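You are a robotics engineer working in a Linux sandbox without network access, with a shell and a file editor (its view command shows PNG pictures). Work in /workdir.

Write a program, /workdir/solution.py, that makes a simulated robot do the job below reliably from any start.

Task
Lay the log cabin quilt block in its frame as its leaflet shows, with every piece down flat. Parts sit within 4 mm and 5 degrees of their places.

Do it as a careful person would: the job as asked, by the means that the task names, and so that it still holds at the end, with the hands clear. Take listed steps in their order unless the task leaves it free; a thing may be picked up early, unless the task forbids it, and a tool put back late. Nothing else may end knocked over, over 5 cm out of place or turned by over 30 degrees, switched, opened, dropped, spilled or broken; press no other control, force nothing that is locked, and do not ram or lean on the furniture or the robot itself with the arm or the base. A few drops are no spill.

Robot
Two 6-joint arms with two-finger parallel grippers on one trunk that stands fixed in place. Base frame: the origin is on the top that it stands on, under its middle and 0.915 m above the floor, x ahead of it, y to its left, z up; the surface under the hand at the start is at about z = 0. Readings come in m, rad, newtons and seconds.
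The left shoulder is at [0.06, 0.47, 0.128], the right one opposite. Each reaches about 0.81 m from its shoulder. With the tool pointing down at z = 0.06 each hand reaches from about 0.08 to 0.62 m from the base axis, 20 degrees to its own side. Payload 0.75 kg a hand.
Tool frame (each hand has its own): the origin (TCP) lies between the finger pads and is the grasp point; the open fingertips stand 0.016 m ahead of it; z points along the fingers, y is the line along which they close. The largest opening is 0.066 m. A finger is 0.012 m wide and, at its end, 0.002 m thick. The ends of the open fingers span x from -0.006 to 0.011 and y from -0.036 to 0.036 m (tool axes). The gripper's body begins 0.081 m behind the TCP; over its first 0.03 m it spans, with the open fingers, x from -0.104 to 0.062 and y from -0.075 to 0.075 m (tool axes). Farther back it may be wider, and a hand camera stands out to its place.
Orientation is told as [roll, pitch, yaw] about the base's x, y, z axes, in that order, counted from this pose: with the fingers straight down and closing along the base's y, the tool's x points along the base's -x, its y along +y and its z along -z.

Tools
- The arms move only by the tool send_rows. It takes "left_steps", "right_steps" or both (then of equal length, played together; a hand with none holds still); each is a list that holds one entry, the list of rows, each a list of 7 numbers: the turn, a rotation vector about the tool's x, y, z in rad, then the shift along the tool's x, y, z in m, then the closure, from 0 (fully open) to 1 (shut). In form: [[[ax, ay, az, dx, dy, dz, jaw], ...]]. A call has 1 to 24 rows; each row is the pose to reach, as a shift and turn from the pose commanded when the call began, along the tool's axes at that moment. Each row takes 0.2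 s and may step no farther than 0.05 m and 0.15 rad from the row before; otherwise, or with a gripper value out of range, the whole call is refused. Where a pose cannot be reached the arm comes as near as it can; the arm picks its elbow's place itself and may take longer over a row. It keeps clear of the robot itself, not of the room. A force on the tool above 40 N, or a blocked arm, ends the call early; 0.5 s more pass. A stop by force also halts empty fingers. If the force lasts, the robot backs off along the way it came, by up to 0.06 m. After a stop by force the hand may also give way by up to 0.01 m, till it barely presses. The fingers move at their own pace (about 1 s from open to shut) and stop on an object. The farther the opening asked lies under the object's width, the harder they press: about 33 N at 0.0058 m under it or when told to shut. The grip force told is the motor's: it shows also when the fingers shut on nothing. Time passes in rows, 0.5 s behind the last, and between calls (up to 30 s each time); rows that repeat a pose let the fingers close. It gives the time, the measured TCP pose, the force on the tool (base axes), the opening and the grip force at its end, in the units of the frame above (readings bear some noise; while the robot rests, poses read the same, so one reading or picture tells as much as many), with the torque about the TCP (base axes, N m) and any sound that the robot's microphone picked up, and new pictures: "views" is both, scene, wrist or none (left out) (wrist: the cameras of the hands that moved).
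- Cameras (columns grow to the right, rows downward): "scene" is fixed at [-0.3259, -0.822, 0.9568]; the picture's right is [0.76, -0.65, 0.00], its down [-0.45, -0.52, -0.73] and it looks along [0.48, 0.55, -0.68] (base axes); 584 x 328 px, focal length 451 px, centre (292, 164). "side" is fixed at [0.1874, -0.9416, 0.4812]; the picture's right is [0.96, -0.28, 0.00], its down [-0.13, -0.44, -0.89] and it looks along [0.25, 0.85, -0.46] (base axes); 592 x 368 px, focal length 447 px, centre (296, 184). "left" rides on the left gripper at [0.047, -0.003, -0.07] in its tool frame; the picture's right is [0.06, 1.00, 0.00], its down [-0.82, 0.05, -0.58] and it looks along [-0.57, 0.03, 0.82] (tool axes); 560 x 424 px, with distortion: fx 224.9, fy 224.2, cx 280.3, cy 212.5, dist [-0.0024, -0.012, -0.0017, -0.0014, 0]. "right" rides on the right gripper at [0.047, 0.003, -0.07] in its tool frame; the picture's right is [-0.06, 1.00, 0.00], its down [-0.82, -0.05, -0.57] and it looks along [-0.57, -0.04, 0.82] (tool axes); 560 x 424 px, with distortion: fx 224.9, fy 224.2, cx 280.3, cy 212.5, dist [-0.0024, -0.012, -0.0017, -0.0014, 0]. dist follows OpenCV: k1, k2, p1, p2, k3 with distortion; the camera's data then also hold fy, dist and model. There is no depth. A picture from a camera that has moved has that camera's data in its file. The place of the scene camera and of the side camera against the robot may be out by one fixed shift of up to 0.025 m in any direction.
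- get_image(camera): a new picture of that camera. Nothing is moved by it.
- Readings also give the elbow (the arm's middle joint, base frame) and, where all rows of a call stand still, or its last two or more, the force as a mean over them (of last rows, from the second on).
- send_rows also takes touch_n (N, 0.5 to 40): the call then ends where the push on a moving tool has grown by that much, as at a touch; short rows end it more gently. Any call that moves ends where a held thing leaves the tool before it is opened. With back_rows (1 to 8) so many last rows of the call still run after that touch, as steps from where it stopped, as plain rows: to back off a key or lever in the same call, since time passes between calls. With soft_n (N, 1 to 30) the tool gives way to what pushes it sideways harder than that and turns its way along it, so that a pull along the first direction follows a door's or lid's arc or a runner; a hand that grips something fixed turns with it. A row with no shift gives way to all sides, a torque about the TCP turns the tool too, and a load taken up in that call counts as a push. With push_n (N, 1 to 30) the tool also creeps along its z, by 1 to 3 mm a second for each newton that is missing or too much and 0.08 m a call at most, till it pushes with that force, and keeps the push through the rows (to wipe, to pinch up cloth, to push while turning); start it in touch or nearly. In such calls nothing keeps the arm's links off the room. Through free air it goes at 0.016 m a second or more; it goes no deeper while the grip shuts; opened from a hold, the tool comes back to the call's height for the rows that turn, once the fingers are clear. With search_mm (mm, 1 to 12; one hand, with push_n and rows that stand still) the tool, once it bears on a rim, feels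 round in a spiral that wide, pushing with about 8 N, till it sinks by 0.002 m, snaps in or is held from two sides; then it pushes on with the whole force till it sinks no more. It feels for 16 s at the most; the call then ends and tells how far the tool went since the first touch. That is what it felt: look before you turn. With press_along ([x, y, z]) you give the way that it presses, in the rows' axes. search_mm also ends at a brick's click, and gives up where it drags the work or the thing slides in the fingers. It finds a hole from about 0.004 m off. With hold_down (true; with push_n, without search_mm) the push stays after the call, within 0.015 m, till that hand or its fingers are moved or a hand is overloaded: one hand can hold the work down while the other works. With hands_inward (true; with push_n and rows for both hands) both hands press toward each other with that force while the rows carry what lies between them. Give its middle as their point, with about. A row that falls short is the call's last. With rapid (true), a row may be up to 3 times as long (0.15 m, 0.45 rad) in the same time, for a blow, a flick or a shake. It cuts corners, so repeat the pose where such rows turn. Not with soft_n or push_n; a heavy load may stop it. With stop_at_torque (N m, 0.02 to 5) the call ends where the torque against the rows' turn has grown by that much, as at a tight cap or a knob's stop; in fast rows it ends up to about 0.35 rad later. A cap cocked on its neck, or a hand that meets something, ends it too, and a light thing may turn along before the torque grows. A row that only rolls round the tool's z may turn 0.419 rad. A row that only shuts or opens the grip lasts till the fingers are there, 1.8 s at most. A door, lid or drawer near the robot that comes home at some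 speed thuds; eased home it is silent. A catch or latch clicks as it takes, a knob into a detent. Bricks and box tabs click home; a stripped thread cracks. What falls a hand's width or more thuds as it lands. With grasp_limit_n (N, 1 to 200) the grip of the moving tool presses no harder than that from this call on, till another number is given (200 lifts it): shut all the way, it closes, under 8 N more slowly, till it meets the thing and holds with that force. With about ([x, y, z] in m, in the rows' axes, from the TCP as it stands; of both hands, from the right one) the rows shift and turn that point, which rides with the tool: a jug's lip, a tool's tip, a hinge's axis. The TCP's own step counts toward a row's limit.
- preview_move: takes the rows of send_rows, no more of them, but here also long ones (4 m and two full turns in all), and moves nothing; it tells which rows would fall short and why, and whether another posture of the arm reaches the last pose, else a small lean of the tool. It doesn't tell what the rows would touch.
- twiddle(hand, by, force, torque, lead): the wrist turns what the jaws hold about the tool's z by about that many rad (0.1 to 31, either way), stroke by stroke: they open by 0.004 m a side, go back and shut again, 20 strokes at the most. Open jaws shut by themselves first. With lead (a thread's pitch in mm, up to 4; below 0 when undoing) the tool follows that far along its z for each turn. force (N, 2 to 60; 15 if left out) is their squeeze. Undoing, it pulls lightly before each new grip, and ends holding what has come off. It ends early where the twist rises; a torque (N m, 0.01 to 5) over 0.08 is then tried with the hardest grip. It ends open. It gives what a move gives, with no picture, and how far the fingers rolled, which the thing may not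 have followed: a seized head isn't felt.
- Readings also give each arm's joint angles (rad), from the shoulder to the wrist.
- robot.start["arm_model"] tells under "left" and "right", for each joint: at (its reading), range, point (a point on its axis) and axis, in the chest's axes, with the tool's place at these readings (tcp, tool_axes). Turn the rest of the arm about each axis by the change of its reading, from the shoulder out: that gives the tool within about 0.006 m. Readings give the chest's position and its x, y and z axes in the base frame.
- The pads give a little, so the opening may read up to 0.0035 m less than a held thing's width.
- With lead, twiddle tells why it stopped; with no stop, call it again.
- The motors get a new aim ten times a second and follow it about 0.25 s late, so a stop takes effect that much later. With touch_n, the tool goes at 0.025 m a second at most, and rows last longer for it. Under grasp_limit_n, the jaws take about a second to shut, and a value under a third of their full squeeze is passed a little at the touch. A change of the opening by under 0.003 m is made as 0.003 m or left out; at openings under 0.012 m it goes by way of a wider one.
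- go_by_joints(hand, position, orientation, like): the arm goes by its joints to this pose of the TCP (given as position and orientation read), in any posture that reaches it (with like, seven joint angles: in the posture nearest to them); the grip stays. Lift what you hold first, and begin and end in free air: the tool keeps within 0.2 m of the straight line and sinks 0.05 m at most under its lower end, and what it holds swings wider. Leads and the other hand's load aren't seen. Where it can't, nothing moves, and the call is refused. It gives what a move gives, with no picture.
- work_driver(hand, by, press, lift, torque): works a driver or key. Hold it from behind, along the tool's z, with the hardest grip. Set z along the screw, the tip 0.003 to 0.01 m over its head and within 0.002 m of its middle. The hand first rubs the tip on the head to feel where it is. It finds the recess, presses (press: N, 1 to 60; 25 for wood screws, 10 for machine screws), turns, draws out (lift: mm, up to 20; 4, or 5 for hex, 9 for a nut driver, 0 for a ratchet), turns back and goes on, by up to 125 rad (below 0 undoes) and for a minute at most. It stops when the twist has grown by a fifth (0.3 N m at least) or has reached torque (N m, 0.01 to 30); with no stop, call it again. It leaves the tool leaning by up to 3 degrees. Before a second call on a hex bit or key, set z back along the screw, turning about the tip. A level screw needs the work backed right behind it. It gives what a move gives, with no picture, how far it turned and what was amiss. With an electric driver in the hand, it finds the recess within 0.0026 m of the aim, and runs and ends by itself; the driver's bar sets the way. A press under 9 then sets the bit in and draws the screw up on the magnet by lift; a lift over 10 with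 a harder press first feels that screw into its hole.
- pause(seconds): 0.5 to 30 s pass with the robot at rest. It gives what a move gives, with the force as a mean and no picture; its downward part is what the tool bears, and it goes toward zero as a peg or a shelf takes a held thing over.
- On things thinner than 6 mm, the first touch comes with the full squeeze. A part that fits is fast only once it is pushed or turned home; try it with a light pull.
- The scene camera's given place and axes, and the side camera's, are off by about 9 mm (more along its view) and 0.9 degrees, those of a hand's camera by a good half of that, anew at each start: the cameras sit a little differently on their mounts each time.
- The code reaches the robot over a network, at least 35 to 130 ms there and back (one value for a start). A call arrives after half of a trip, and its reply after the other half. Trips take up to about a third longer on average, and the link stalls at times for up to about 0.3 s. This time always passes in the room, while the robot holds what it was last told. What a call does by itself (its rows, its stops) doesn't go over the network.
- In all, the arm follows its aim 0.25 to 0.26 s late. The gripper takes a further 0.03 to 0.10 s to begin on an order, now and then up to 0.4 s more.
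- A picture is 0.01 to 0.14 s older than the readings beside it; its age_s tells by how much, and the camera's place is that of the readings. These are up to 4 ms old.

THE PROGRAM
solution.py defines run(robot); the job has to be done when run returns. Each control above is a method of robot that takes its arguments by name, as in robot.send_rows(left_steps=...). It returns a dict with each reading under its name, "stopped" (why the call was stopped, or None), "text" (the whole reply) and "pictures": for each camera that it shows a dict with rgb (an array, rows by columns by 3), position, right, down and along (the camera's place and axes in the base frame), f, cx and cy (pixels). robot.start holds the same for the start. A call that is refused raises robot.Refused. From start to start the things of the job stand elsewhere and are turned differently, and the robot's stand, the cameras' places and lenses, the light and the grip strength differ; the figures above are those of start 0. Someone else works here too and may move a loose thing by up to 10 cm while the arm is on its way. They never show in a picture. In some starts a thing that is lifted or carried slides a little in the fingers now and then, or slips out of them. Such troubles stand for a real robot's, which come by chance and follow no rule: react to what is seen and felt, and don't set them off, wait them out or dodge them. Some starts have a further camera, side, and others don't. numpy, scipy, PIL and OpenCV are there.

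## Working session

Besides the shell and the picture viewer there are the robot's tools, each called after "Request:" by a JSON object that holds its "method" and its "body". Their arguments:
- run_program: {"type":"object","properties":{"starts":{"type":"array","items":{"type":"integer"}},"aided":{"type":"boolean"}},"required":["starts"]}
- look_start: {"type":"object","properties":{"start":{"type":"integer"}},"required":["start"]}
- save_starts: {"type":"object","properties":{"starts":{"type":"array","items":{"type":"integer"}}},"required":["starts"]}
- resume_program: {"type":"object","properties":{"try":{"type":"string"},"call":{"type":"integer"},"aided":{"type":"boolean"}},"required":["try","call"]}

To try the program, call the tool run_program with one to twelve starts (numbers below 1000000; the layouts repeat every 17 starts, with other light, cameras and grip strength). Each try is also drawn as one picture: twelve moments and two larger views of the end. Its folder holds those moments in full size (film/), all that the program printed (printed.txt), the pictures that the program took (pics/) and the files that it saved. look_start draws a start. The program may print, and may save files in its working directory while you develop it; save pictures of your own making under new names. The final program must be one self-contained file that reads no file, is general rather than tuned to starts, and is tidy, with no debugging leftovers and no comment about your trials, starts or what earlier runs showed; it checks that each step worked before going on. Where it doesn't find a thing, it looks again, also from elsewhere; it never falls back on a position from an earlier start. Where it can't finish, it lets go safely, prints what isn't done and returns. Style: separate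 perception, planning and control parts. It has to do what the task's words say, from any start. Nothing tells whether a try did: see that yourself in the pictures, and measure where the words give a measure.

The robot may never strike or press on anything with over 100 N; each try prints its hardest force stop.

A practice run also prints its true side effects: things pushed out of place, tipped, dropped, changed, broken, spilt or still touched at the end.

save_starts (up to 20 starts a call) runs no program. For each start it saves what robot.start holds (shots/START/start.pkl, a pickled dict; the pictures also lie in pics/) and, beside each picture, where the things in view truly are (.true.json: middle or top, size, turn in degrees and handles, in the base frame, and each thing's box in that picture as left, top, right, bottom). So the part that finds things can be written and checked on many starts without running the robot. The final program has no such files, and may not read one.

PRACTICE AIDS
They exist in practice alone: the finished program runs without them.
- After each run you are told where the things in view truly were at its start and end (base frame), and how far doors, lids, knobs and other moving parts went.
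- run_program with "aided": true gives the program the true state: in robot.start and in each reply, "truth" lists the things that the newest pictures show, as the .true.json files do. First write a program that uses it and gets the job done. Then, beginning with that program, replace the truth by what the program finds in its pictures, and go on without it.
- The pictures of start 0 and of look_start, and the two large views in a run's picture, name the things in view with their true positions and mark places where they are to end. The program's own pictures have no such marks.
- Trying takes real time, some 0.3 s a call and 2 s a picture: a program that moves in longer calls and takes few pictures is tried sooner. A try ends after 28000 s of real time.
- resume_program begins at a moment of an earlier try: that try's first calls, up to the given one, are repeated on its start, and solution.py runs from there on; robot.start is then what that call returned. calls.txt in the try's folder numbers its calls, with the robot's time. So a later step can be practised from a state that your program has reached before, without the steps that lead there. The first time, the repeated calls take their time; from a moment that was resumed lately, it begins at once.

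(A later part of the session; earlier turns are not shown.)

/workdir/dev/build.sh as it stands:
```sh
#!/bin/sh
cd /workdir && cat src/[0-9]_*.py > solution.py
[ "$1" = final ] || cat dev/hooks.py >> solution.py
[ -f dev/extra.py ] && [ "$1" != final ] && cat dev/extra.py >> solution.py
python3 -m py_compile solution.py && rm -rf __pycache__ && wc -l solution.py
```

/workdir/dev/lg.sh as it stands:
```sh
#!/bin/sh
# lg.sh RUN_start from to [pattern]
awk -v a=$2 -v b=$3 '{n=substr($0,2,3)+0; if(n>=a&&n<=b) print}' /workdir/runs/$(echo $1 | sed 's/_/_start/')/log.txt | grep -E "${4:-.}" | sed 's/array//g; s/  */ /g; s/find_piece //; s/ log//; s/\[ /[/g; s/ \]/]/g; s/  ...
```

```bash
cd /workdir; ls runs/038_start300 runs/038_start300/film; ls runs/038_start300/pics | wc -l; ls runs/038_start300/pics | tail -5; tail -5 runs/038_start300/calls.txt | cut -c1-250; cat dev/hooks.py | head -60
```

```text
runs/038_start300:
calls.txt
film
film.png
pics
printed.txt
solution.py

runs/038_start300/film:
00_0s.png
01_39s.png
02_77s.png
03_101s.png
04_149s.png
05_214s.png
06_304s.png
07_424s.png
08_586s.png
09_711s.png
10_862s.png
11_988s.png
332
489_right.png
491_right.json
491_right.png
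493_right.json
493_right.png
436 980.0 s send_rows
437 980.2 s get_image
438 982.8 s send_rows
439 982.9 s get_image
440 987.5 s send_rows


# ---------------- development hooks ----------------
import sys as _sys, pickle as _pickle, time as _time, os as _os, traceback as _tb
np.set_printoptions(suppress=True, linewidth=200, precision=1)
_LOG = open('log.txt', 'w'); _S = dict(n=0, call=0, t=0, job=None, replies=[]); _ims = []
def log(*a):
    print(f'[{_S["call"]:3d} {_S["t"]:5.0f}]', *a, file=_LOG); _LOG.flush()
_print = print
def print(*a, **k):
    _print(*a, **k)
    if 'file' not in k: log('PRINT', *a)
_U = np.array([MM] * 3 + [DEG] * 3)
def _draw(pic, bodies, measured=None, z=1.5, text=''):
    im = np.clip(pic.rgb[..., ::-1] * (.7 + .3 * pic.clear[..., None]), 0, 255).astype(np.uint8)
    im = cv2.resize(im, None, fx=z, fy=z, interpolation=cv2.INTER_CUBIC)
    e = Edges(pic, bodies, measured or bodies)
    if len(e.point):
        o, s = e.offsets(2)
        for p, a, b, al in zip(e.pixel, o, s, e.alone):
            c = ((0, 255, 0) if al else (255, 255, 0)) if abs(a) < (1 if al else 2) and b > 9 else (0, 0, 255)
            cv2.circle(im, tuple(np.int32((p + .5) * z * 16 - 8).tolist()), int(z * 10), c, -1, cv2.LINE_AA, 4)
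    im = np.ascontiguousarray(im[::-1, ::-1]); cv2.putText(im, text, (5, 18), 0, .55, (0, 255, 255), 1, cv2.LINE_AA)
    return im
def _save(pic, bodies, text, measured=None):
    _os.makedirs('ov', exist_ok=True); _S['n'] += 1
    cv2.imwrite(f'ov/{_S["call"]:03d}_{_S["n"]:03d}.jpg', _draw(pic, bodies, measured, text=f'{_S["call"]} {text}'), [1, 85])
def _wrap(cls, name):
    def deco(f):
        old = getattr(cls, name); setattr(cls, name, lambda *a, **k: f(old, *a, **k))
    return deco
_sup = []
@_wrap(Fit, 'support')
def _(old, s, *b):
    r = old(s, *b); _sup[:] = [f'L{r.length:.0f} e{r.edges:.2f} c{r.colour:.2f} ends{[round(float(x),2) for x in r.ends]}', s]
    return r
@_wrap(Fit, 'conclude')
def _(old, s, ok):
    body = s.measured[0]; y = s.root @ s.moved
    a = inv(s.first[body]) @ s.picture.calibration._tool(s.picture.angles, s.first[s.picture.calibration]); b = inv(body.pose) @ s.picture.tool
    log('  follow', body.name, ok, _sup[0], 'rel', difference(b, a) / _U, 'chi %.1f' % norm(s.moved), 'at', body.pose[:3, 3] / MM, round(yaw_of(body.pose) / DEG, 1))
    _save(s.picture, s.bodies, f'{"" if ok else "FAILED "}follow {body.name} {_sup[0]}', s.measured)
    return old(s, ok)
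_match = []
@_wrap(Print, '_settle')
def _(old, s, *a):
    r = old(s, *a); _match.append(round(float(r[0]), 2)); return r
@_wrap(Print, 'locate')
def _(old, s, pic, guess):
    _match.clear(); r = old(s, pic, guess); sc = _S['job'].scene
    if sc.held is None:
        piece = next(p for p in sc.pieces if s in (p.print, p.top))
        log('  print', piece.name, 'top' if s is piece.top else 'other', _match, None if r is None else difference(inv(guess) @ r, pose()) / _U)
        if r is not None: keep, piece.pose = piece.pose, r; _save(pic, sc.bodies(), f'print {_match}', [piece]); piece.pose = keep
    return r
@_wrap(Job, '__init__')
def _(old, s, robot): old(s, robot); _S['job'] = s
@_wrap(Scene, 'follow_held')
def _(old, s, pic, grip):
    clear = pic.clear.copy(); _sup[:] = ['']; r = old(s, pic, grip)
```

View /workdir/runs/038_start300/film.png

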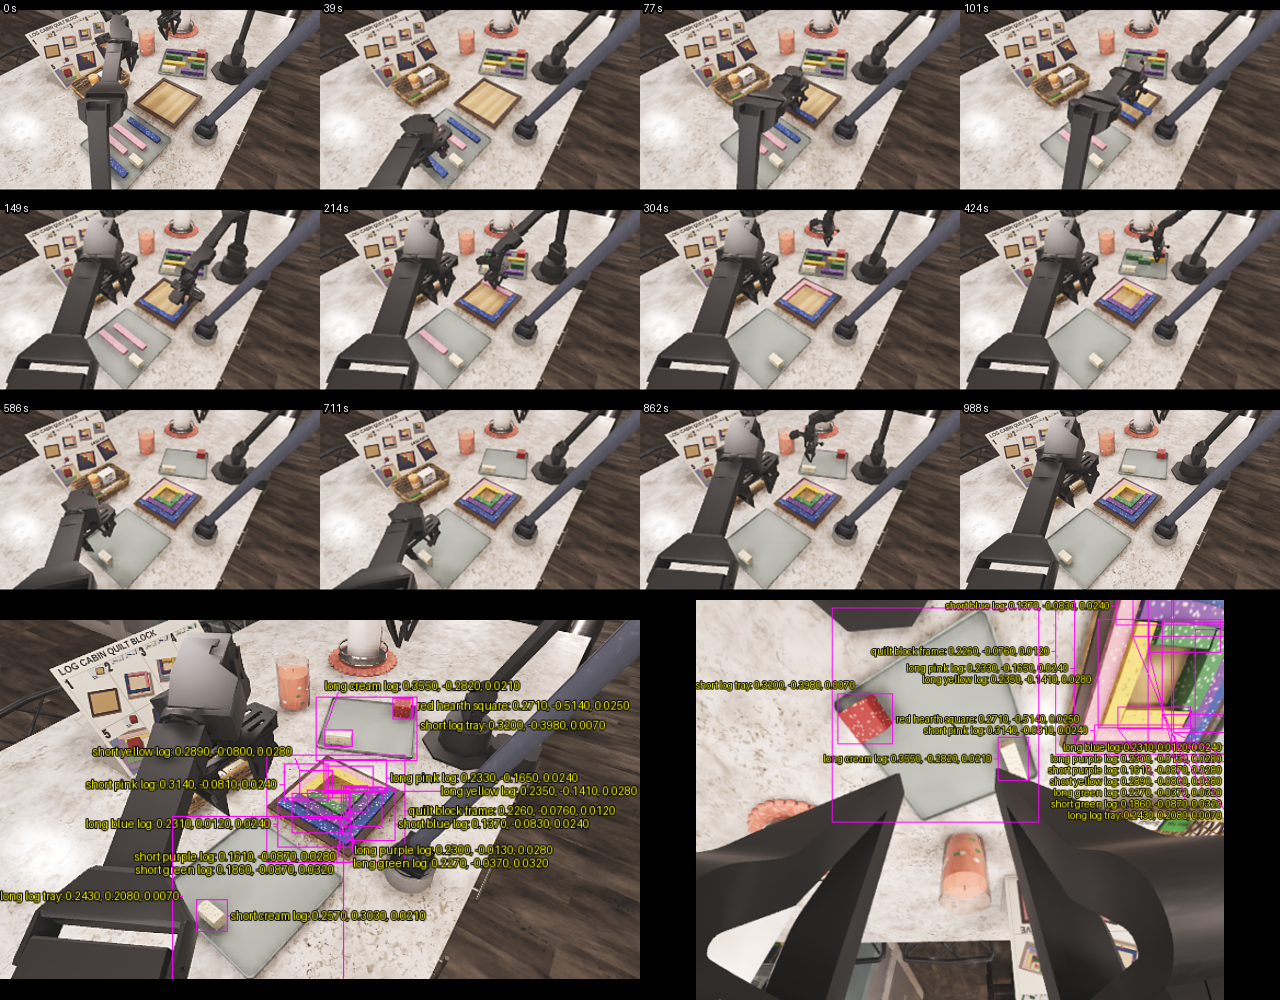

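```bash
cd /workdir; : > dev/extra.py; dev/build.sh; df -h /workdir | tail -1; du -sh runs
```

```text
2140 solution.py
/dev/vda        252G  8.1G   74G  10% /
5.4G	runs
```

Request:
{"method": "run_program", "body": {"starts": [300,312,313,314,315,316,317,318,319,320,321,322]}}

```text
start 300: the program ran to its end; ended at 1178 s after 509 calls; force stops 0; side effects: none; picture: runs/039_start300/film.png
truly, at the start (base frame, m): quilt block frame middle [0.226, -0.076, 0.012], turned -93.0 degrees; long blue log middle [0.252, 0.3, 0.013], turned -5.0 degrees; short blue log middle [0.223, 0.122, 0.013], turned -5.0 degrees; long pink log middle [0.251, 0.18, 0.013], turned -5.0 degrees; short pink log middle [0.286, 0.237, 0.013], turned -5.0 degrees; long purple log middle [0.393, -0.462, 0.017], turned 23.0 degrees; short purple log middle [0.235, -0.333, 0.017], turned 23.0 degrees; long yellow log middle [0.356, -0.347, 0.017], turned 23.0 degrees; short yellow log middle [0.269, -0.449, 0.017], turned 23.0 degrees; long green log middle [0.391, -0.398, 0.021], turned 23.0 degrees; short green log middle [0.235, -0.398, 0.021], turned 23.0 degrees; long cream log middle [0.355, -0.282, 0.021], turned 23.0 degrees; short cream log middle [0.155, 0.249, 0.021], turned -5.0 degrees; red hearth square middle [0.271, -0.514, 0.025], turned 23.0 degrees; short log tray middle [0.32, -0.398, 0.007], turned -67.0 degrees; sugar packet middle [0.52, 0.031, 0.01], turned -98.0 degrees
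truly, at the end (base frame, m): quilt block frame middle [0.226, -0.076, 0.012], turned -93.0 degrees; long blue log middle [0.231, 0.012, 0.024], turned -3.0 degrees; short blue log middle [0.137, -0.084, 0.024], turned 87.0 degrees; long pink log middle [0.234, -0.165, 0.024], turned -3.0 degrees; short pink log middle [0.314, -0.08, 0.024], turned 87.0 degrees; long purple log middle [0.23, -0.013, 0.028], turned -3.0 degrees; short purple log middle [0.162, -0.086, 0.028], turned 87.0 degrees; long yellow log middle [0.236, -0.141, 0.028], turned -3.0 degrees; short yellow log middle [0.29, -0.079, 0.028], turned 87.0 degrees; long green log middle [0.228, -0.037, 0.032], turned -3.0 degrees; short green log middle [0.186, -0.086, 0.032], turned 87.0 degrees; long cream log middle [0.393, -0.463, 0.017], turned 22.0 degrees; short cream log middle [0.256, 0.301, 0.021], turned -8.0 degrees; red hearth square middle [0.271, -0.514, 0.025], turned 23.0 degrees; short log tray middle [0.32, -0.398, 0.007], turned -67.0 degrees; long log tray middle [0.243, 0.208, 0.007], turned -95.0 degrees
truly, parts that move: second island drawer slides from 0 (shut) to 400 (open) mm: 0 at the start, 0 to 0 on the way, 0 at the end
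Mishap: the long green log is not where it was.
Mishap: the long cream log is not seen in the fingers.
Mishap: the long cream log is not where it was.
Mishap: the long cream log is not where it was.
Mishap: the long cream log is not where it was.
Mishap: the long cream log is not where it was.
Mishap: the long cream log is not where it was.
Mishap: the long cream log is not where it was.
Mishap: the long cream log is not where it was.
Mishap: the long cream log is not in the fingers.
Mishap: the long cream log is not in the fingers.
Mishap: the right arm stopped: out of reach.
Mishap: the long cream log is not in the fingers.
Not done, as the long cream log is not in the fingers.  Not laid: long cream log, short cream log, red hearth square.

start 312: the program ran to its end; ended at 685 s after 392 calls; force stops 0; side effects: none; picture: runs/039_start312/film.png
truly, at the start (base frame, m): quilt block frame middle [0.262, -0.09, 0.012], turned 10.0 degrees; long blue log middle [0.275, 0.294, 0.013], turned 1.0 degrees; short blue log middle [0.266, 0.114, 0.013], turned 1.0 degrees; long pink log middle [0.287, 0.174, 0.013], turned 1.0 degrees; short pink log middle [0.316, 0.234, 0.013], turned 1.0 degrees; long purple log middle [0.405, -0.491, 0.017], turned 10.0 degrees; short purple log middle [0.278, -0.331, 0.017], turned 10.0 degrees; long yellow log middle [0.393, -0.372, 0.017], turned 10.0 degrees; short yellow log middle [0.287, -0.452, 0.017], turned 10.0 degrees; long green log middle [0.417, -0.428, 0.021], turned 10.0 degrees; short green log middle [0.264, -0.395, 0.021], turned 10.0 degrees; long cream log middle [0.407, -0.308, 0.021], turned 10.0 degrees; short cream log middle [0.184, 0.232, 0.021], turned 1.0 degrees;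 red hearth square middle [0.274, -0.515, 0.025], turned 10.0 degrees; long log tray middle [0.276, 0.201, 0.007], turned -89.0 degrees; sugar packet middle [0.52, 0.031, 0.01], turned -98.0 degrees
truly, at the end (base frame, m): quilt block frame middle [0.262, -0.09, 0.012], turned 10.0 degrees; long blue log middle [0.248, -0.003, 0.024], turned 10.0 degrees; short blue log middle [0.178, -0.117, 0.024], turned 100.0 degrees; long pink log middle [0.29, -0.175, 0.024], turned 10.0 degrees; short pink log middle [0.349, -0.073, 0.024], turned 100.0 degrees; long purple log middle [0.251, -0.027, 0.028], turned 10.0 degrees; short purple log middle [0.202, -0.114, 0.028], turned 100.0 degrees; long yellow log middle [0.285, -0.151, 0.028], turned 10.0 degrees; short yellow log middle [0.325, -0.079, 0.028], turned 100.0 degrees; long green log middle [0.255, -0.051, 0.032], turned 10.0 degrees; short green log middle [0.226, -0.109, 0.032], turned 100.0 degrees; long cream log middle [0.281, -0.126, 0.032], turned 10.0 degrees; short cream log middle [0.301, -0.084, 0.032], turned 100.0 degrees; red hearth square middle [0.261, -0.092, 0.036], turned 9.0 degrees; long log tray middle [0.276, 0.201, 0.007], turned -89.0 degrees; short log tray middle [0.347, -0.413, 0.007], turned -80.0 degrees
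truly, parts that move: first island drawer slides from 0 (shut) to 400 (open) mm: 0 at the start, 0 to 0 on the way, 0 at the end; second island drawer slides from 0 (shut) to 400 (open) mm: 0 at the start, 0 to 0 on the way, 0 at the end
The quilt block is laid.

start 313: the program ran to its end; ended at 670 s after 386 calls; force stops 0; side effects: none; picture: runs/039_start313/film.png
truly, at the start (base frame, m): quilt block frame middle [0.246, -0.075, 0.012], turned -92.0 degrees; long blue log middle [0.279, 0.321, 0.013], turned -5.0 degrees; short blue log middle [0.252, 0.142, 0.013], turned -5.0 degrees; long pink log middle [0.279, 0.2, 0.013], turned -5.0 degrees; short pink log middle [0.314, 0.258, 0.013], turned -5.0 degrees; long purple log middle [0.357, -0.482, 0.017], turned -12.0 degrees; short purple log middle [0.3, -0.286, 0.017], turned -12.0 degrees; long yellow log middle [0.391, -0.366, 0.017], turned -12.0 degrees; short yellow log middle [0.263, -0.401, 0.017], turned -12.0 degrees; long green log middle [0.392, -0.428, 0.021], turned -12.0 degrees; short green log middle [0.263, -0.34, 0.021], turned -12.0 degrees; long cream log middle [0.428, -0.313, 0.021], turned -12.0 degrees; short cream log middle [0.182, 0.268, 0.021], turned -5.0 degrees; red hearth square middle [0.227, -0.455, 0.025], turned -12.0 degrees; short log tray middle [0.333, -0.388, 0.007], turned -102.0 degrees; sugar packet middle [0.52, 0.031, 0.01], turned -98.0 degrees
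truly, at the end (base frame, m): quilt block frame middle [0.246, -0.076, 0.012], turned -92.0 degrees; long blue log middle [0.249, 0.013, 0.024], turned -2.0 degrees; short blue log middle [0.157, -0.085, 0.024], turned 88.0 degrees; long pink log middle [0.255, -0.164, 0.024], turned -2.0 degrees; short pink log middle [0.334, -0.079, 0.024], turned 88.0 degrees; long purple log middle [0.248, -0.012, 0.028], turned -2.0 degrees; short purple log middle [0.182, -0.087, 0.028], turned 88.0 degrees; long yellow log middle [0.255, -0.14, 0.028], turned -2.0 degrees; short yellow log middle [0.309, -0.077, 0.028], turned 88.0 degrees; long green log middle [0.247, -0.036, 0.032], turned -2.0 degrees; short green log middle [0.206, -0.088, 0.032], turned 88.0 degrees; long cream log middle [0.256, -0.115, 0.032], turned -2.0 degrees; short cream log middle [0.285, -0.077, 0.032], turned 88.0 degrees; red hearth square middle [0.245, -0.076, 0.036], turned -3.0 degrees; long log tray middle [0.271, 0.228, 0.007], turned -95.0 degrees; short log tray middle [0.333, -0.388, 0.007], turned -102.0 degrees
truly, parts that move: first island drawer slides from 0 (shut) to 400 (open) mm: 0 at the start, 0 to 0 on the way, 0 at the end; second island drawer slides from 0 (shut) to 400 (open) mm: 0 at the start, 0 to 0 on the way, 0 at the end
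The quilt block is laid.

start 314: the program ran to its end; ended at 677 s after 395 calls; force stops 0; side effects: none; picture: runs/039_start314/film.png
truly, at the start (base frame, m): quilt block frame middle [0.24, -0.078, 0.012], turned -94.0 degrees; long blue log middle [0.28, 0.31, 0.013], turned 1.0 degrees; short blue log middle [0.272, 0.13, 0.013], turned 1.0 degrees; long pink log middle [0.293, 0.19, 0.013], turned 1.0 degrees; short pink log middle [0.322, 0.251, 0.013], turned 1.0 degrees; long purple log middle [0.394, -0.46, 0.017], turned 18.0 degrees; short purple log middle [0.247, -0.319, 0.017], turned 18.0 degrees; long yellow log middle [0.366, -0.343, 0.017], turned 18.0 degrees; short yellow log middle [0.272, -0.437, 0.017], turned 18.0 degrees; long green log middle [0.397, -0.396, 0.021], turned 18.0 degrees; short green log middle [0.242, -0.384, 0.021], turned 18.0 degrees; long cream log middle [0.371, -0.278, 0.021], turned 18.0 degrees; short cream log middle [0.19, 0.248, 0.021], turned 1.0 degrees; red hearth square middle [0.268, -0.502, 0.025], turned 18.0 degrees; sugar packet middle [0.52, 0.031, 0.01], turned -98.0 degrees; cocoa packet middle [0.511, -0.034, 0.01], turned -98.0 degrees
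truly, at the end (base frame, m): quilt block frame middle [0.24, -0.078, 0.012], turned -94.0 degrees; long blue log middle [0.247, 0.01, 0.024], turned -4.0 degrees; short blue log middle [0.151, -0.084, 0.024], turned 86.0 degrees; long pink log middle [0.246, -0.167, 0.024], turned -4.0 degrees; short pink log middle [0.328, -0.085, 0.024], turned 86.0 degrees; long purple log middle [0.246, -0.015, 0.028], turned -4.0 degrees; short purple log middle [0.175, -0.084, 0.028], turned 86.0 degrees; long yellow log middle [0.246, -0.142, 0.028], turned -4.0 degrees; short yellow log middle [0.303, -0.082, 0.028], turned 86.0 degrees; long green log middle [0.243, -0.039, 0.032], turned -4.0 degrees; short green log middle [0.2, -0.088, 0.032], turned 86.0 degrees; long cream log middle [0.249, -0.118, 0.032], turned -5.0 degrees; short cream log middle [0.279, -0.082, 0.032], turned 86.0 degrees; red hearth square middle [0.239, -0.077, 0.036], turned -7.0 degrees; short log tray middle [0.326, -0.391, 0.007], turned -72.0 degrees; long log tray middle [0.282, 0.217, 0.007], turned -89.0 degrees
truly, parts that move: first island drawer slides from 0 (shut) to 400 (open) mm: 0 at the start, 0 to 0 on the way, 0 at the end; second island drawer slides from 0 (shut) to 400 (open) mm: 0 at the start, 0 to 0 on the way, 0 at the end
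The quilt block is laid.

start 315: the program ran to its end; ended at 711 s after 416 calls; force stops 0; side effects: none; picture: runs/039_start315/film.png
truly, at the start (base frame, m): quilt block frame middle [0.243, -0.129, 0.012], turned 7.0 degrees; long blue log middle [0.246, 0.292, 0.013], turned 1.0 degrees; short blue log middle [0.237, 0.112, 0.013], turned 1.0 degrees; long pink log middle [0.258, 0.172, 0.013], turned 1.0 degrees; short pink log middle [0.287, 0.233, 0.013], turned 1.0 degrees; long purple log middle [0.356, -0.507, 0.017], turned 3.0 degrees; short purple log middle [0.252, -0.332, 0.017], turned 3.0 degrees; long yellow log middle [0.361, -0.387, 0.017], turned 3.0 degrees; short yellow log middle [0.245, -0.452, 0.017], turned 3.0 degrees; long green log middle [0.377, -0.446, 0.021], turned 3.0 degrees; short green log middle [0.23, -0.393, 0.021], turned 3.0 degrees; long cream log middle [0.383, -0.326, 0.021], turned 3.0 degrees; short cream log middle [0.155, 0.23, 0.021], turned 1.0 degrees; red hearth square middle [0.224, -0.513, 0.025], turned 3.0 degrees; long log tray middle [0.248, 0.199, 0.007], turned -89.0 degrees; cocoa packet middle [0.511, -0.034, 0.01], turned -98.0 degrees
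truly, at the end (base frame, m): quilt block frame middle [0.243, -0.128, 0.012], turned 7.0 degrees; long blue log middle [0.233, -0.04, 0.024], turned 7.0 degrees; short blue log middle [0.157, -0.152, 0.024], turned 97.0 degrees; long pink log middle [0.267, -0.214, 0.024], turned 7.0 degrees; short pink log middle [0.33, -0.116, 0.024], turned 97.0 degrees; long purple log middle [0.236, -0.064, 0.028], turned 7.0 degrees; short purple log middle [0.181, -0.149, 0.028], turned 97.0 degrees; long yellow log middle [0.263, -0.19, 0.028], turned 7.0 degrees; short yellow log middle [0.306, -0.119, 0.028], turned 97.0 degrees; long green log middle [0.239, -0.089, 0.032], turned 7.0 degrees; short green log middle [0.206, -0.145, 0.032], turned 97.0 degrees; long cream log middle [0.26, -0.165, 0.032], turned 7.0 degrees; short cream log middle [0.282, -0.123, 0.032], turned 97.0 degrees; red hearth square middle [0.243, -0.126, 0.036], turned 7.0 degrees; long log tray middle [0.248, 0.199, 0.007], turned -89.0 degrees; short log tray middle [0.31, -0.422, 0.007], turned -87.0 degrees
truly, parts that move: first island drawer slides from 0 (shut) to 400 (open) mm: 0 at the start, 0 to 0 on the way, 0 at the end; second island drawer slides from 0 (shut) to 400 (open) mm: 0 at the start, 0 to 0 on the way, 0 at the end; third island drawer slides from 0 (shut) to 400 (open) mm: 0 at the start, 0 to 0 on the way, 0 at the end
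The quilt block is laid.

start 316: the program ran to its end; ended at 2028 s after 781 calls; force stops 0; side effects: none; picture: runs/039_start316/film.png
truly, at the start (base frame, m): quilt block frame middle [0.219, -0.059, 0.012], turned -179.0 degrees; long blue log middle [0.26, 0.327, 0.013], turned -8.0 degrees; short blue log middle [0.223, 0.15, 0.013], turned -8.0 degrees; long pink log middle [0.253, 0.206, 0.013], turned -8.0 degrees; short pink log middle [0.292, 0.262, 0.013], turned -8.0 degrees; long purple log middle [0.378, -0.422, 0.017], turned 1.0 degrees; short purple log middle [0.28, -0.243, 0.017], turned 1.0 degrees; long yellow log middle [0.387, -0.302, 0.017], turned 1.0 degrees; short yellow log middle [0.268, -0.363, 0.017], turned 1.0 degrees; long green log middle [0.4, -0.362, 0.021], turned 1.0 degrees; short green log middle [0.256, -0.303, 0.021], turned 1.0 degrees; long cream log middle [0.411, -0.242, 0.021], turned 1.0 degrees; short cream log middle [0.161, 0.28, 0.021], turned -8.0 degrees; red hearth square middle [0.245, -0.424, 0.025], turned 1.0 degrees; short log tray middle [0.334, -0.336, 0.007], turned -89.0 degrees; long log tray middle [0.247, 0.234, 0.007], turned -98.0 degrees
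truly, at the end (base frame, m): quilt block frame middle [0.219, -0.059, 0.012], turned -180.0 degrees; long blue log middle [0.219, 0.029, 0.024], turned 0.0 degrees; short blue log middle [0.131, -0.072, 0.024], turned 90.0 degrees; long pink log middle [0.232, -0.147, 0.024], turned 0.0 degrees; short pink log middle [0.307, -0.059, 0.024], turned 90.0 degrees; long purple log middle [0.218, 0.005, 0.028], turned 0.0 degrees; short purple log middle [0.155, -0.071, 0.028], turned 90.0 degrees; long yellow log middle [0.23, -0.123, 0.028], turned 0.0 degrees; short yellow log middle [0.283, -0.059, 0.028], turned 90.0 degrees; long green log middle [0.219, -0.02, 0.032], turned 0.0 degrees; short green log middle [0.18, -0.073, 0.032], turned 90.0 degrees; long cream log middle [0.231, -0.098, 0.032], turned 0.0 degrees; short cream log middle [0.258, -0.059, 0.032], turned 90.0 degrees; red hearth square middle [0.219, -0.058, 0.036], turned -1.0 degrees; long log tray middle [0.247, 0.234, 0.007], turned -98.0 degrees; short log tray middle [0.334, -0.336, 0.007], turned -89.0 degrees
truly, parts that move: first island drawer slides from 0 (shut) to 400 (open) mm: 0 at the start, 0 to 0 on the way, 0 at the end; second island drawer slides from 0 (shut) to 400 (open) mm: 0 at the start, 0 to 0 on the way, 0 at the end
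Mishap: the right arm stopped: stopped in row 6 (right hand): the held thing left the tool; the commanded pose is now the measured one.
Mishap: the short cream log is not in the fingers.
Mishap: the short cream log is not where it was.
Mishap: the short cream log is not where it was.
Mishap: the short cream log is not where it was.
Mishap: the short cream log is not in the fingers.
Mishap: the short cream log is not in the fingers.
Mishap: the short cream log is not in the fingers.
Mishap: the short cream log is not where it was.
Mishap: the short cream log is not in the fingers.
The quilt block is laid.

start 317: the program ran to its end; ended at 1114 s after 507 calls; force stops 0; side effects: none; picture: runs/039_start317/film.png
truly, at the start (base frame, m): quilt block frame middle [0.226, -0.076, 0.012], turned -93.0 degrees; long blue log middle [0.252, 0.3, 0.013], turned -5.0 degrees; short blue log middle [0.223, 0.122, 0.013], turned -5.0 degrees; long pink log middle [0.251, 0.18, 0.013], turned -5.0 degrees; short pink log middle [0.286, 0.237, 0.013], turned -5.0 degrees; long purple log middle [0.393, -0.462, 0.017], turned 23.0 degrees; short purple log middle [0.235, -0.333, 0.017], turned 23.0 degrees; long yellow log middle [0.356, -0.347, 0.017], turned 23.0 degrees; short yellow log middle [0.269, -0.449, 0.017], turned 23.0 degrees; long green log middle [0.391, -0.398, 0.021], turned 23.0 degrees; short green log middle [0.235, -0.398, 0.021], turned 23.0 degrees; long cream log middle [0.355, -0.282, 0.021], turned 23.0 degrees; short cream log middle [0.155, 0.249, 0.021], turned -5.0 degrees; red hearth square middle [0.271, -0.514, 0.025], turned 23.0 degrees; long log tray middle [0.243, 0.208, 0.007], turned -95.0 degrees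; cocoa packet middle [0.511, -0.034, 0.01], turned -98.0 degrees
truly, at the end (base frame, m): quilt block frame middle [0.226, -0.076, 0.012], turned -93.0 degrees; long blue log middle [0.23, 0.012, 0.024], turned -3.0 degrees; short blue log middle [0.137, -0.084, 0.024], turned 87.0 degrees; long pink log middle [0.233, -0.165, 0.024], turned -3.0 degrees; short pink log middle [0.314, -0.08, 0.024], turned 87.0 degrees; long purple log middle [0.229, -0.013, 0.028], turned -3.0 degrees; short purple log middle [0.161, -0.086, 0.028], turned 87.0 degrees; long yellow log middle [0.234, -0.14, 0.028], turned -3.0 degrees; short yellow log middle [0.289, -0.079, 0.028], turned 87.0 degrees; long green log middle [0.228, -0.037, 0.032], turned -3.0 degrees; short green log middle [0.186, -0.085, 0.032], turned 87.0 degrees; long cream log middle [0.399, -0.467, 0.017], turned 20.0 degrees; short cream log middle [0.26, 0.299, 0.021], turned -2.0 degrees; red hearth square middle [0.271, -0.514, 0.025], turned 23.0 degrees; long log tray middle [0.243, 0.208, 0.007], turned -95.0 degrees; short log tray middle [0.32, -0.398, 0.007], turned -67.0 degrees
Mishap: the long cream log is not seen in the fingers.
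Mishap: the long cream log is not where it was.
Mishap: the long cream log is not where it was.
Mishap: the long cream log is not where it was.
Mishap: the long cream log is not where it was.
Mishap: the long cream log is not seen in the fingers.
Mishap: the long cream log is not in the fingers.
Mishap: the long cream log is not in the fingers.
Mishap: the long cream log is not in the fingers.
Mishap: the long cream log is not where it was.
Mishap: the long cream log is not in the fingers.
Mishap: the long cream log is not in the fingers.
Not done, as the long cream log is not in the fingers.  Not laid: long cream log, short cream log, red hearth square.

start 318: the program ran to its end; ended at 729 s after 407 calls; force stops 0; side effects: none; picture: runs/039_start318/film.png
truly, at the start (base frame, m): quilt block frame middle [0.283, -0.09, 0.012], turned -101.0 degrees; long blue log middle [0.292, 0.309, 0.013], turned -8.0 degrees; short blue log middle [0.255, 0.132, 0.013], turned -8.0 degrees; long pink log middle [0.285, 0.189, 0.013], turned -8.0 degrees; short pink log middle [0.323, 0.244, 0.013], turned -8.0 degrees; long purple log middle [0.349, -0.489, 0.017], turned -1.0 degrees; short purple log middle [0.256, -0.307, 0.017], turned -1.0 degrees; long yellow log middle [0.361, -0.369, 0.017], turned -1.0 degrees; short yellow log middle [0.241, -0.427, 0.017], turned -1.0 degrees; long green log middle [0.373, -0.429, 0.021], turned -1.0 degrees; short green log middle [0.23, -0.367, 0.021], turned -1.0 degrees; long cream log middle [0.387, -0.309, 0.021], turned -1.0 degrees; short cream log middle [0.192, 0.262, 0.021], turned -8.0 degrees; red hearth square middle [0.216, -0.487, 0.025], turned -1.0 degrees; sugar packet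 middle [0.52, 0.031, 0.01], turned -98.0 degrees; cocoa packet middle [0.511, -0.034, 0.01], turned -98.0 degrees
truly, at the end (base frame, m): quilt block frame middle [0.283, -0.089, 0.012], turned -101.0 degrees; long blue log middle [0.299, -0.002, 0.024], turned -11.0 degrees; short blue log middle [0.194, -0.083, 0.024], turned 79.0 degrees; long pink log middle [0.279, -0.178, 0.024], turned -11.0 degrees; short pink log middle [0.37, -0.105, 0.024], turned 79.0 degrees; long purple log middle [0.296, -0.027, 0.028], turned -11.0 degrees; short purple log middle [0.218, -0.089, 0.028], turned 79.0 degrees; long yellow log middle [0.283, -0.154, 0.028], turned -11.0 degrees; short yellow log middle [0.346, -0.101, 0.028], turned 79.0 degrees; long green log middle [0.291, -0.051, 0.032], turned -11.0 degrees; short green log middle [0.242, -0.095, 0.032], turned 79.0 degrees; long cream log middle [0.287, -0.13, 0.032], turned -11.0 degrees; short cream log middle [0.321, -0.097, 0.032], turned 79.0 degrees; red hearth square middle [0.284, -0.088, 0.036], turned -10.0 degrees; short log tray middle [0.307, -0.401, 0.007], turned -91.0 degrees; long log tray middle [0.279, 0.217, 0.007], turned -98.0 degrees
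Mishap: the long blue log is not where it was.
The quilt block is laid.

start 319: the program ran to its end; ended at 695 s after 414 calls; force stops 0; side effects: none; picture: runs/039_start319/film.png
truly, at the start (base frame, m): quilt block frame middle [0.294, -0.08, 0.012], turned -92.0 degrees; long blue log middle [0.26, 0.294, 0.013], turned 7.0 degrees; short blue log middle [0.269, 0.114, 0.013], turned 7.0 degrees; long pink log middle [0.284, 0.176, 0.013], turned 7.0 degrees; short pink log middle [0.307, 0.239, 0.013], turned 7.0 degrees; long purple log middle [0.345, -0.452, 0.017], turned 1.0 degrees; short purple log middle [0.244, -0.274, 0.017], turned 1.0 degrees; long yellow log middle [0.352, -0.332, 0.017], turned 1.0 degrees; short yellow log middle [0.234, -0.395, 0.017], turned 1.0 degrees; long green log middle [0.366, -0.391, 0.021], turned 1.0 degrees; short green log middle [0.221, -0.335, 0.021], turned 1.0 degrees; long cream log middle [0.375, -0.271, 0.021], turned 1.0 degrees; short cream log middle [0.176, 0.224, 0.021], turned 7.0 degrees; red hearth square middle [0.212, -0.455, 0.025], turned 1.0 degrees; long log tray middle [0.271, 0.202, 0.007], turned -83.0 degrees; cocoa packet middle [0.511, -0.034, 0.01], turned -98.0 degrees
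truly, at the end (base frame, m): quilt block frame middle [0.294, -0.08, 0.012], turned -92.0 degrees; long blue log middle [0.296, 0.009, 0.024], turned -2.0 degrees; short blue log middle [0.205, -0.09, 0.024], turned 88.0 degrees; long pink log middle [0.302, -0.168, 0.024], turned -2.0 degrees; short pink log middle [0.382, -0.082, 0.024], turned 88.0 degrees; long purple log middle [0.297, -0.016, 0.028], turned -2.0 degrees; short purple log middle [0.23, -0.09, 0.028], turned 88.0 degrees; long yellow log middle [0.303, -0.144, 0.028], turned -2.0 degrees; short yellow log middle [0.357, -0.081, 0.028], turned 88.0 degrees; long green log middle [0.296, -0.04, 0.032], turned -2.0 degrees; short green log middle [0.254, -0.093, 0.032], turned 88.0 degrees; long cream log middle [0.304, -0.119, 0.032], turned -2.0 degrees; short cream log middle [0.333, -0.082, 0.032], turned 89.0 degrees; red hearth square middle [0.293, -0.081, 0.036], turned -2.0 degrees; short log tray middle [0.3, -0.366, 0.007], turned -89.0 degrees; long log tray middle [0.271, 0.202, 0.007], turned -83.0 degrees
truly, parts that move: second island drawer slides from 0 (shut) to 400 (open) mm: 0 at the start, 0 to 0 on the way, 0 at the end
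Mishap: the left arm stopped: stopped in row 7 (left hand): the held thing left the tool; the commanded pose is now the measured one.
The quilt block is laid.

start 320: the program ran to its end; ended at 701 s after 400 calls; force stops 0; side effects: none; picture: runs/039_start320/film.png
truly, at the start (base frame, m): quilt block frame middle [0.247, -0.1, 0.012], turned 169.0 degrees; long blue log middle [0.255, 0.301, 0.013], turned -11.0 degrees; short blue log middle [0.21, 0.127, 0.013], turned -11.0 degrees; long pink log middle [0.243, 0.181, 0.013], turned -11.0 degrees; short pink log middle [0.283, 0.235, 0.013], turned -11.0 degrees; long purple log middle [0.382, -0.486, 0.017], turned 7.0 degrees; short purple log middle [0.265, -0.319, 0.017], turned 7.0 degrees; long yellow log middle [0.377, -0.365, 0.017], turned 7.0 degrees; short yellow log middle [0.266, -0.439, 0.017], turned 7.0 degrees; long green log middle [0.397, -0.423, 0.021], turned 7.0 degrees; short green log middle [0.247, -0.381, 0.021], turned 7.0 degrees; long cream log middle [0.395, -0.303, 0.021], turned 7.0 degrees; short cream log middle [0.154, 0.26, 0.021], turned -11.0 degrees; red hearth square middle [0.25, -0.502, 0.025], turned 7.0 degrees; short log tray middle [0.329, -0.405, 0.007], turned -83.0 degrees; sugar packet middle [0.52, 0.031, 0.01], turned -98.0 degrees
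truly, at the end (base frame, m): quilt block frame middle [0.247, -0.1, 0.012], turned 169.0 degrees; long blue log middle [0.264, -0.013, 0.024], turned -11.0 degrees; short blue log middle [0.158, -0.096, 0.024], turned 79.0 degrees; long pink log middle [0.242, -0.189, 0.024], turned -11.0 degrees; short pink log middle [0.334, -0.116, 0.024], turned 79.0 degrees; long purple log middle [0.26, -0.038, 0.028], turned -11.0 degrees; short purple log middle [0.183, -0.099, 0.028], turned 79.0 degrees; long yellow log middle [0.247, -0.165, 0.028], turned -11.0 degrees; short yellow log middle [0.31, -0.112, 0.028], turned 79.0 degrees; long green log middle [0.255, -0.062, 0.032], turned -11.0 degrees; short green log middle [0.206, -0.106, 0.032], turned 79.0 degrees; long cream log middle [0.252, -0.141, 0.032], turned -11.0 degrees; short cream log middle [0.285, -0.109, 0.032], turned 79.0 degrees; red hearth square middle [0.248, -0.1, 0.036], turned -10.0 degrees; long log tray middle [0.238, 0.21, 0.007], turned -101.0 degrees; short log tray middle [0.328, -0.405, 0.007], turned -83.0 degrees
truly, parts that move: first island drawer slides from 0 (shut) to 400 (open) mm: 0 at the start, 0 to 0 on the way, 0 at the end; second island drawer slides from 0 (shut) to 400 (open) mm: 0 at the start, 0 to 0 on the way, 0 at the end
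The quilt block is laid.

start 321: the program ran to its end; ended at 693 s after 392 calls; force stops 0; side effects: none; picture: runs/039_start321/film.png
truly, at the start (base frame, m): quilt block frame middle [0.244, -0.08, 0.012], turned -86.0 degrees; long blue log middle [0.241, 0.316, 0.013], turned 2.0 degrees; short blue log middle [0.235, 0.135, 0.013], turned 2.0 degrees; long pink log middle [0.255, 0.196, 0.013], turned 2.0 degrees; short pink log middle [0.283, 0.257, 0.013], turned 2.0 degrees; long purple log middle [0.394, -0.442, 0.017], turned 1.0 degrees; short purple log middle [0.296, -0.262, 0.017], turned 1.0 degrees; long yellow log middle [0.402, -0.321, 0.017], turned 1.0 degrees; short yellow log middle [0.284, -0.383, 0.017], turned 1.0 degrees; long green log middle [0.416, -0.381, 0.021], turned 1.0 degrees; short green log middle [0.271, -0.323, 0.021], turned 1.0 degrees; long cream log middle [0.427, -0.261, 0.021], turned 1.0 degrees; short cream log middle [0.151, 0.252, 0.021], turned 2.0 degrees; red hearth square middle [0.261, -0.443, 0.025], turned 1.0 degrees; sugar packet middle [0.52, 0.031, 0.01], turned -98.0 degrees; cocoa packet middle [0.511, -0.034, 0.01], turned -98.0 degrees
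truly, at the end (base frame, m): quilt block frame middle [0.244, -0.08, 0.012], turned -86.0 degrees; long blue log middle [0.239, 0.008, 0.024], turned 4.0 degrees; short blue log middle [0.157, -0.098, 0.024], turned 94.0 degrees; long pink log middle [0.262, -0.167, 0.024], turned 4.0 degrees; short pink log middle [0.332, -0.073, 0.024], turned 94.0 degrees; long purple log middle [0.24, -0.016, 0.028], turned 4.0 degrees; short purple log middle [0.181, -0.095, 0.028], turned 94.0 degrees; long yellow log middle [0.26, -0.142, 0.028], turned 4.0 degrees; short yellow log middle [0.308, -0.075, 0.028], turned 94.0 degrees; long green log middle [0.242, -0.041, 0.032], turned 4.0 degrees; short green log middle [0.206, -0.097, 0.032], turned 94.0 degrees; long cream log middle [0.259, -0.118, 0.032], turned 4.0 degrees; short cream log middle [0.283, -0.076, 0.032], turned 94.0 degrees; red hearth square middle [0.246, -0.078, 0.036], turned 5.0 degrees; long log tray middle [0.244, 0.223, 0.007], turned -88.0 degrees; short log tray middle [0.35, -0.355, 0.007], turned -89.0 degrees
truly, parts that move: first island drawer slides from 0 (shut) to 400 (open) mm: 0 at the start, 0 to 0 on the way, 0 at the end; second island drawer slides from 0 (shut) to 400 (open) mm: 0 at the start, 0 to 0 on the way, 0 at the end
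The quilt block is laid.

start 322: the program ran to its end; ended at 714 s after 412 calls; force stops 0; side effects: none; picture: runs/039_start322/film.png
truly, at the start (base frame, m): quilt block frame middle [0.217, -0.081, 0.012], turned -99.0 degrees; long blue log middle [0.232, 0.321, 0.013], turned 14.0 degrees; short blue log middle [0.264, 0.143, 0.013], turned 14.0 degrees; long pink log middle [0.271, 0.207, 0.013], turned 14.0 degrees; short pink log middle [0.286, 0.272, 0.013], turned 14.0 degrees; long purple log middle [0.385, -0.48, 0.017], turned 8.0 degrees; short purple log middle [0.264, -0.316, 0.017], turned 8.0 degrees; long yellow log middle [0.378, -0.36, 0.017], turned 8.0 degrees; short yellow log middle [0.269, -0.436, 0.017], turned 8.0 degrees; long green log middle [0.399, -0.417, 0.021], turned 8.0 degrees; short green log middle [0.248, -0.379, 0.021], turned 8.0 degrees; long cream log middle [0.394, -0.297, 0.021], turned 8.0 degrees; short cream log middle [0.157, 0.241, 0.021], turned 14.0 degrees; red hearth square middle [0.254, -0.499, 0.025], turned 8.0 degrees; short log tray middle [0.33, -0.4, 0.007], turned -82.0 degrees; jar candle middle [0.58, -0.377, 0.073], turned -90.0 degrees
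truly, at the end (base frame, m): quilt block frame middle [0.217, -0.082, 0.012], turned -99.0 degrees; long blue log middle [0.232, 0.005, 0.024], turned -9.0 degrees; short blue log middle [0.128, -0.079, 0.024], turned 81.0 degrees; long pink log middle [0.216, -0.171, 0.024], turned -9.0 degrees; short pink log middle [0.304, -0.095, 0.024], turned 81.0 degrees; long purple log middle [0.228, -0.019, 0.028], turned -9.0 degrees; short purple log middle [0.152, -0.083, 0.028], turned 81.0 degrees; long yellow log middle [0.218, -0.146, 0.028], turned -9.0 degrees; short yellow log middle [0.28, -0.093, 0.028], turned 81.0 degrees; long green log middle [0.224, -0.043, 0.032], turned -9.0 degrees; short green log middle [0.176, -0.088, 0.032], turned 81.0 degrees; long cream log middle [0.223, -0.122, 0.032], turned -9.0 degrees; short cream log middle [0.256, -0.088, 0.032], turned 81.0 degrees; red hearth square middle [0.217, -0.081, 0.036], turned -9.0 degrees; long log tray middle [0.255, 0.231, 0.007], turned -76.0 degrees; short log tray middle [0.33, -0.4, 0.007], turned -82.0 degrees
truly, parts that move: first island drawer slides from 0 (shut) to 400 (open) mm: 0 at the start, 0 to 0 on the way, 0 at the end; second island drawer slides from 0 (shut) to 400 (open) mm: 0 at the start, 0 to 0 on the way, 0 at the end
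Mishap: the long pink log is not where it was.
The quilt block is laid.
```

```bash
cd /workdir; export OMP_NUM_THREADS=1; (python3 dev/snap.py 039_start300 039_start317 > /tmp/snap_a.txt 2>&1 &); (python3 dev/snap.py 039_start316 > /tmp/snap_b.txt 2>&1 &) ; W=170 dev/lg.sh 039_300 0 999 "cream" | head -70
```

```text
[19 34] find_on_tray e2 long cream 1.244874617915205 (([143.5, 255.9, 17.3]), ([0., 0., -9.6]), 0)
[323 566] PICK left long cream
[326 575] follow long cream True L322 e0.65 c0.68 ends[1.0, 0.4] rel [-4.1 0.6 1.7 -0. -0. 0.8] chi 1.2 at [142.9 251.6 14.9] -5.9
[328 577] print long cream top [0.97] [3. 0.1 -3.5 -0. -3.5 0.3]
[328 577] REACH_DOWN left long cream
[334 590] HAND_ON left long cream
[336 593] PRINT Mishap: the long cream is not seen in the fingers.
[339 601] PICK left long cream
[341 603] print long cream top [0.4, 0.31] None
[341 603] follow long cream False L331 e0.62 c0.49 ends[0.0, 0.0] rel [-0.4 -1.8 0.6 0. -0. 0.3] chi 0.8 at [251. 302.8 20.8] -8.5
[341 603] PRINT Mishap: the long cream is not where it was.
[341 603] SEARCH long cream
[343 606] find_on_tray e2 short cream 1.4827407006785203 (([254.3, 302.5, 18.3]), ([0., 0., -8.3]), 0)
[343 606] find_anyhow e0 long cream 1.1919122308791883 (([232.6, 303.6, 70.3]), ([1.8, -9.4, -6.4]), '', 'END', 1)
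[345 617] find_on_tray e1 long cream 0 0
[345 617] find_anyhow e1 long cream 0 0
[347 626] find_on_tray e2 short cream 1.4991868771635504 (([253.3, 302.4, 18.8]), ([0., 0., -8.3]), 0)
[347 626] find_anyhow e0 long cream 1.2738144398153874 (([232.5, 286.5, 69.8]), ([11.2, -5.9, -10.3]), '', 'END', 1)
[349 641] find_on_tray e1 long cream 0 0
[349 641] find_anyhow e1 long cream 0 0
[351 650] find_anyhow e0 long cream 1.0834074420846733 (([259.9, 289.1, 33.9]), ([6.2, -3.6, -12.1]), 1)
[353 663] find_on_tray e1 long cream 0 0
[353 663] find_anyhow e1 long cream 0 0
[355 672] find_on_tray e2 short cream 1.309928084190208 (([253.2, 303.4, 19.9]), ([0., 0., -8.5]), 0)
[355 672] find_anyhow e0 long cream 1.0924887263008434 (([241.1, 307.2, 49.1]), ([3.7, -1.1, -10.]), '', 'SIDE', 1)
[357 685] find_on_tray e1 long cream 0 0
[357 685] find_anyhow e1 long cream 0 0
[359 693] find_on_tray e2 short cream 1.4684020648309373 (([253.6, 303., 18.8]), ([0., 0., -8.6]), 0)
[359 693] find_anyhow e0 long cream 1.0733254823968086 (([239.8, 298.9, 35.5]), ([4.9, 27.9, 2.2]), 1)
[361 705] find_on_tray e1 long cream 0 0
[361 705] find_anyhow e1 long cream 1.2075563179155406 (([237., 302.1, 48.1]), ([4.2, -10., -7.5]), '', 'END', 1)
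[361 705] find_on_tray e2 short cream 1.4989674005618137 (([254.3, 302.5, 18.8]), ([0., 0., -8.3]), 0)
[363 713] find_anyhow e0 long cream 1.2849719118030458 (([248.8, 292.2, 47.3]), ([14.6, -0.8, -8.6]), '', 'END', 1)
[365 725] find_on_tray e1 long cream 0 0
[365 725] find_anyhow e1 long cream 0 0
[367 732] find_anyhow e0 long cream 1.208554368173346 (([242.2, 314.8, 42.4]), ([-12.8, 27.4, -20.5]), '', 'SIDE', 1)
[369 744] find_on_tray e1 long cream 0 0
[369 744] find_anyhow e1 long cream 0 0
[371 751] find_anyhow e0 long cream 1.2496164171796613 (([258.6, 312.1, 45.1]), ([-15.4, -25.8, 2.2]), '', 'SIDE', 1)
[373 763] find_on_tray e1 long cream 0 0
[373 763] find_anyhow e1 long cream 0 0
[376 772] find_anyhow e0 long cream 1.3658286948861658 (([350.8, -282.6, 23.9]), ([-1., -0.5, 22.7]), 1)
[378 787] find_on_tray e1 long cream 1.4374584828507069 (([352.7, -280.9, 19.6]), ([0., 0., 22.8]), 1)
[378 787] print long cream top [0.07, 0.25] None
[378 787] print long cream top [0.02, 0.5] None
[378 787] find_anyhow e1 long cream 1.4833506752919647 (([350.8, -281.7, 20.9]), ([-0.5, -6.5, 23.]), 1)
[378 787] print long cream top [-0.65, 0.25] None
[378 787] print long cream top [0.03, 0.51] None
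[378 787] PICK right long cream
[380 797] print long cream other [0.99] [-0.1 0.3 -0.2 0.3 -0.2 -0.]
[380 797] print long cream top [-0.73, 0.09] None
[380 797] print long cream top [0.05, 0.57] [-11.6 -0.6 -7.9 -0.2 -9.1 0.8]
[382 801] print long cream top [0.46, 0.35] None
[382 801] follow long cream False L465 e0.41 c0.99 ends[0.25, 0.24] rel [0.2 -0.1 -0. -0. -0.1 0.6] chi 0.8 at [362.1 -276.2 14.1] -156.8
[382 801] PRINT Mishap: the long cream is not where it was.
[382 801] SEARCH long cream
[384 805] find_anyhow e0 long cream 1.4821244205460276 (([352.3, -281.2, 20.3]), ([-0.2, 0.1, 23.1]), 1)
[386 816] find_on_tray e1 long cream 1.4708586186934582 (([352.9, -280.6, 19.4]), ([0., 0., 22.9]), 1)
[386 816] print long cream top [0.08, 0.31] None
[386 816] print long cream top [0.01, 0.53] None
[386 816] find_anyhow e1 long cream 1.4896942080804516 (([351.2, -281.3, 20.7]), ([-0.1, -5.6, 23.2]), 1)
[386 816] print long cream top [-0.2, 0.33] None
[386 816] print long cream top [0.05, 0.62] [-10.8 -0.2 -6.9 -0.1 -6.7 -0.9]
[386 816] PICK right long cream
[388 826] print long cream top [0.65, 0.66] [0.8 -0.3 0.4 -0.1 -1. -0.1]
[390 829] print long cream top [0.32, 0.26] None
[390 829] follow long cream False L469 e0.38 c0.98 ends[0.25, 0.25] rel [-0.3 0.5 -0.1 -0.1 -0.3 -0.2] chi 0.7 at [360.9 -276.5 15.5] -157.1
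[390 829] PRINT Mishap: the long cream is not where it was.
[390 829] SEARCH long cream
[392 832] find_anyhow e0 long cream 1.4927883962964827 (([352.1, -281., 20.]), ([0., 0.3, 23.]), 1)
```

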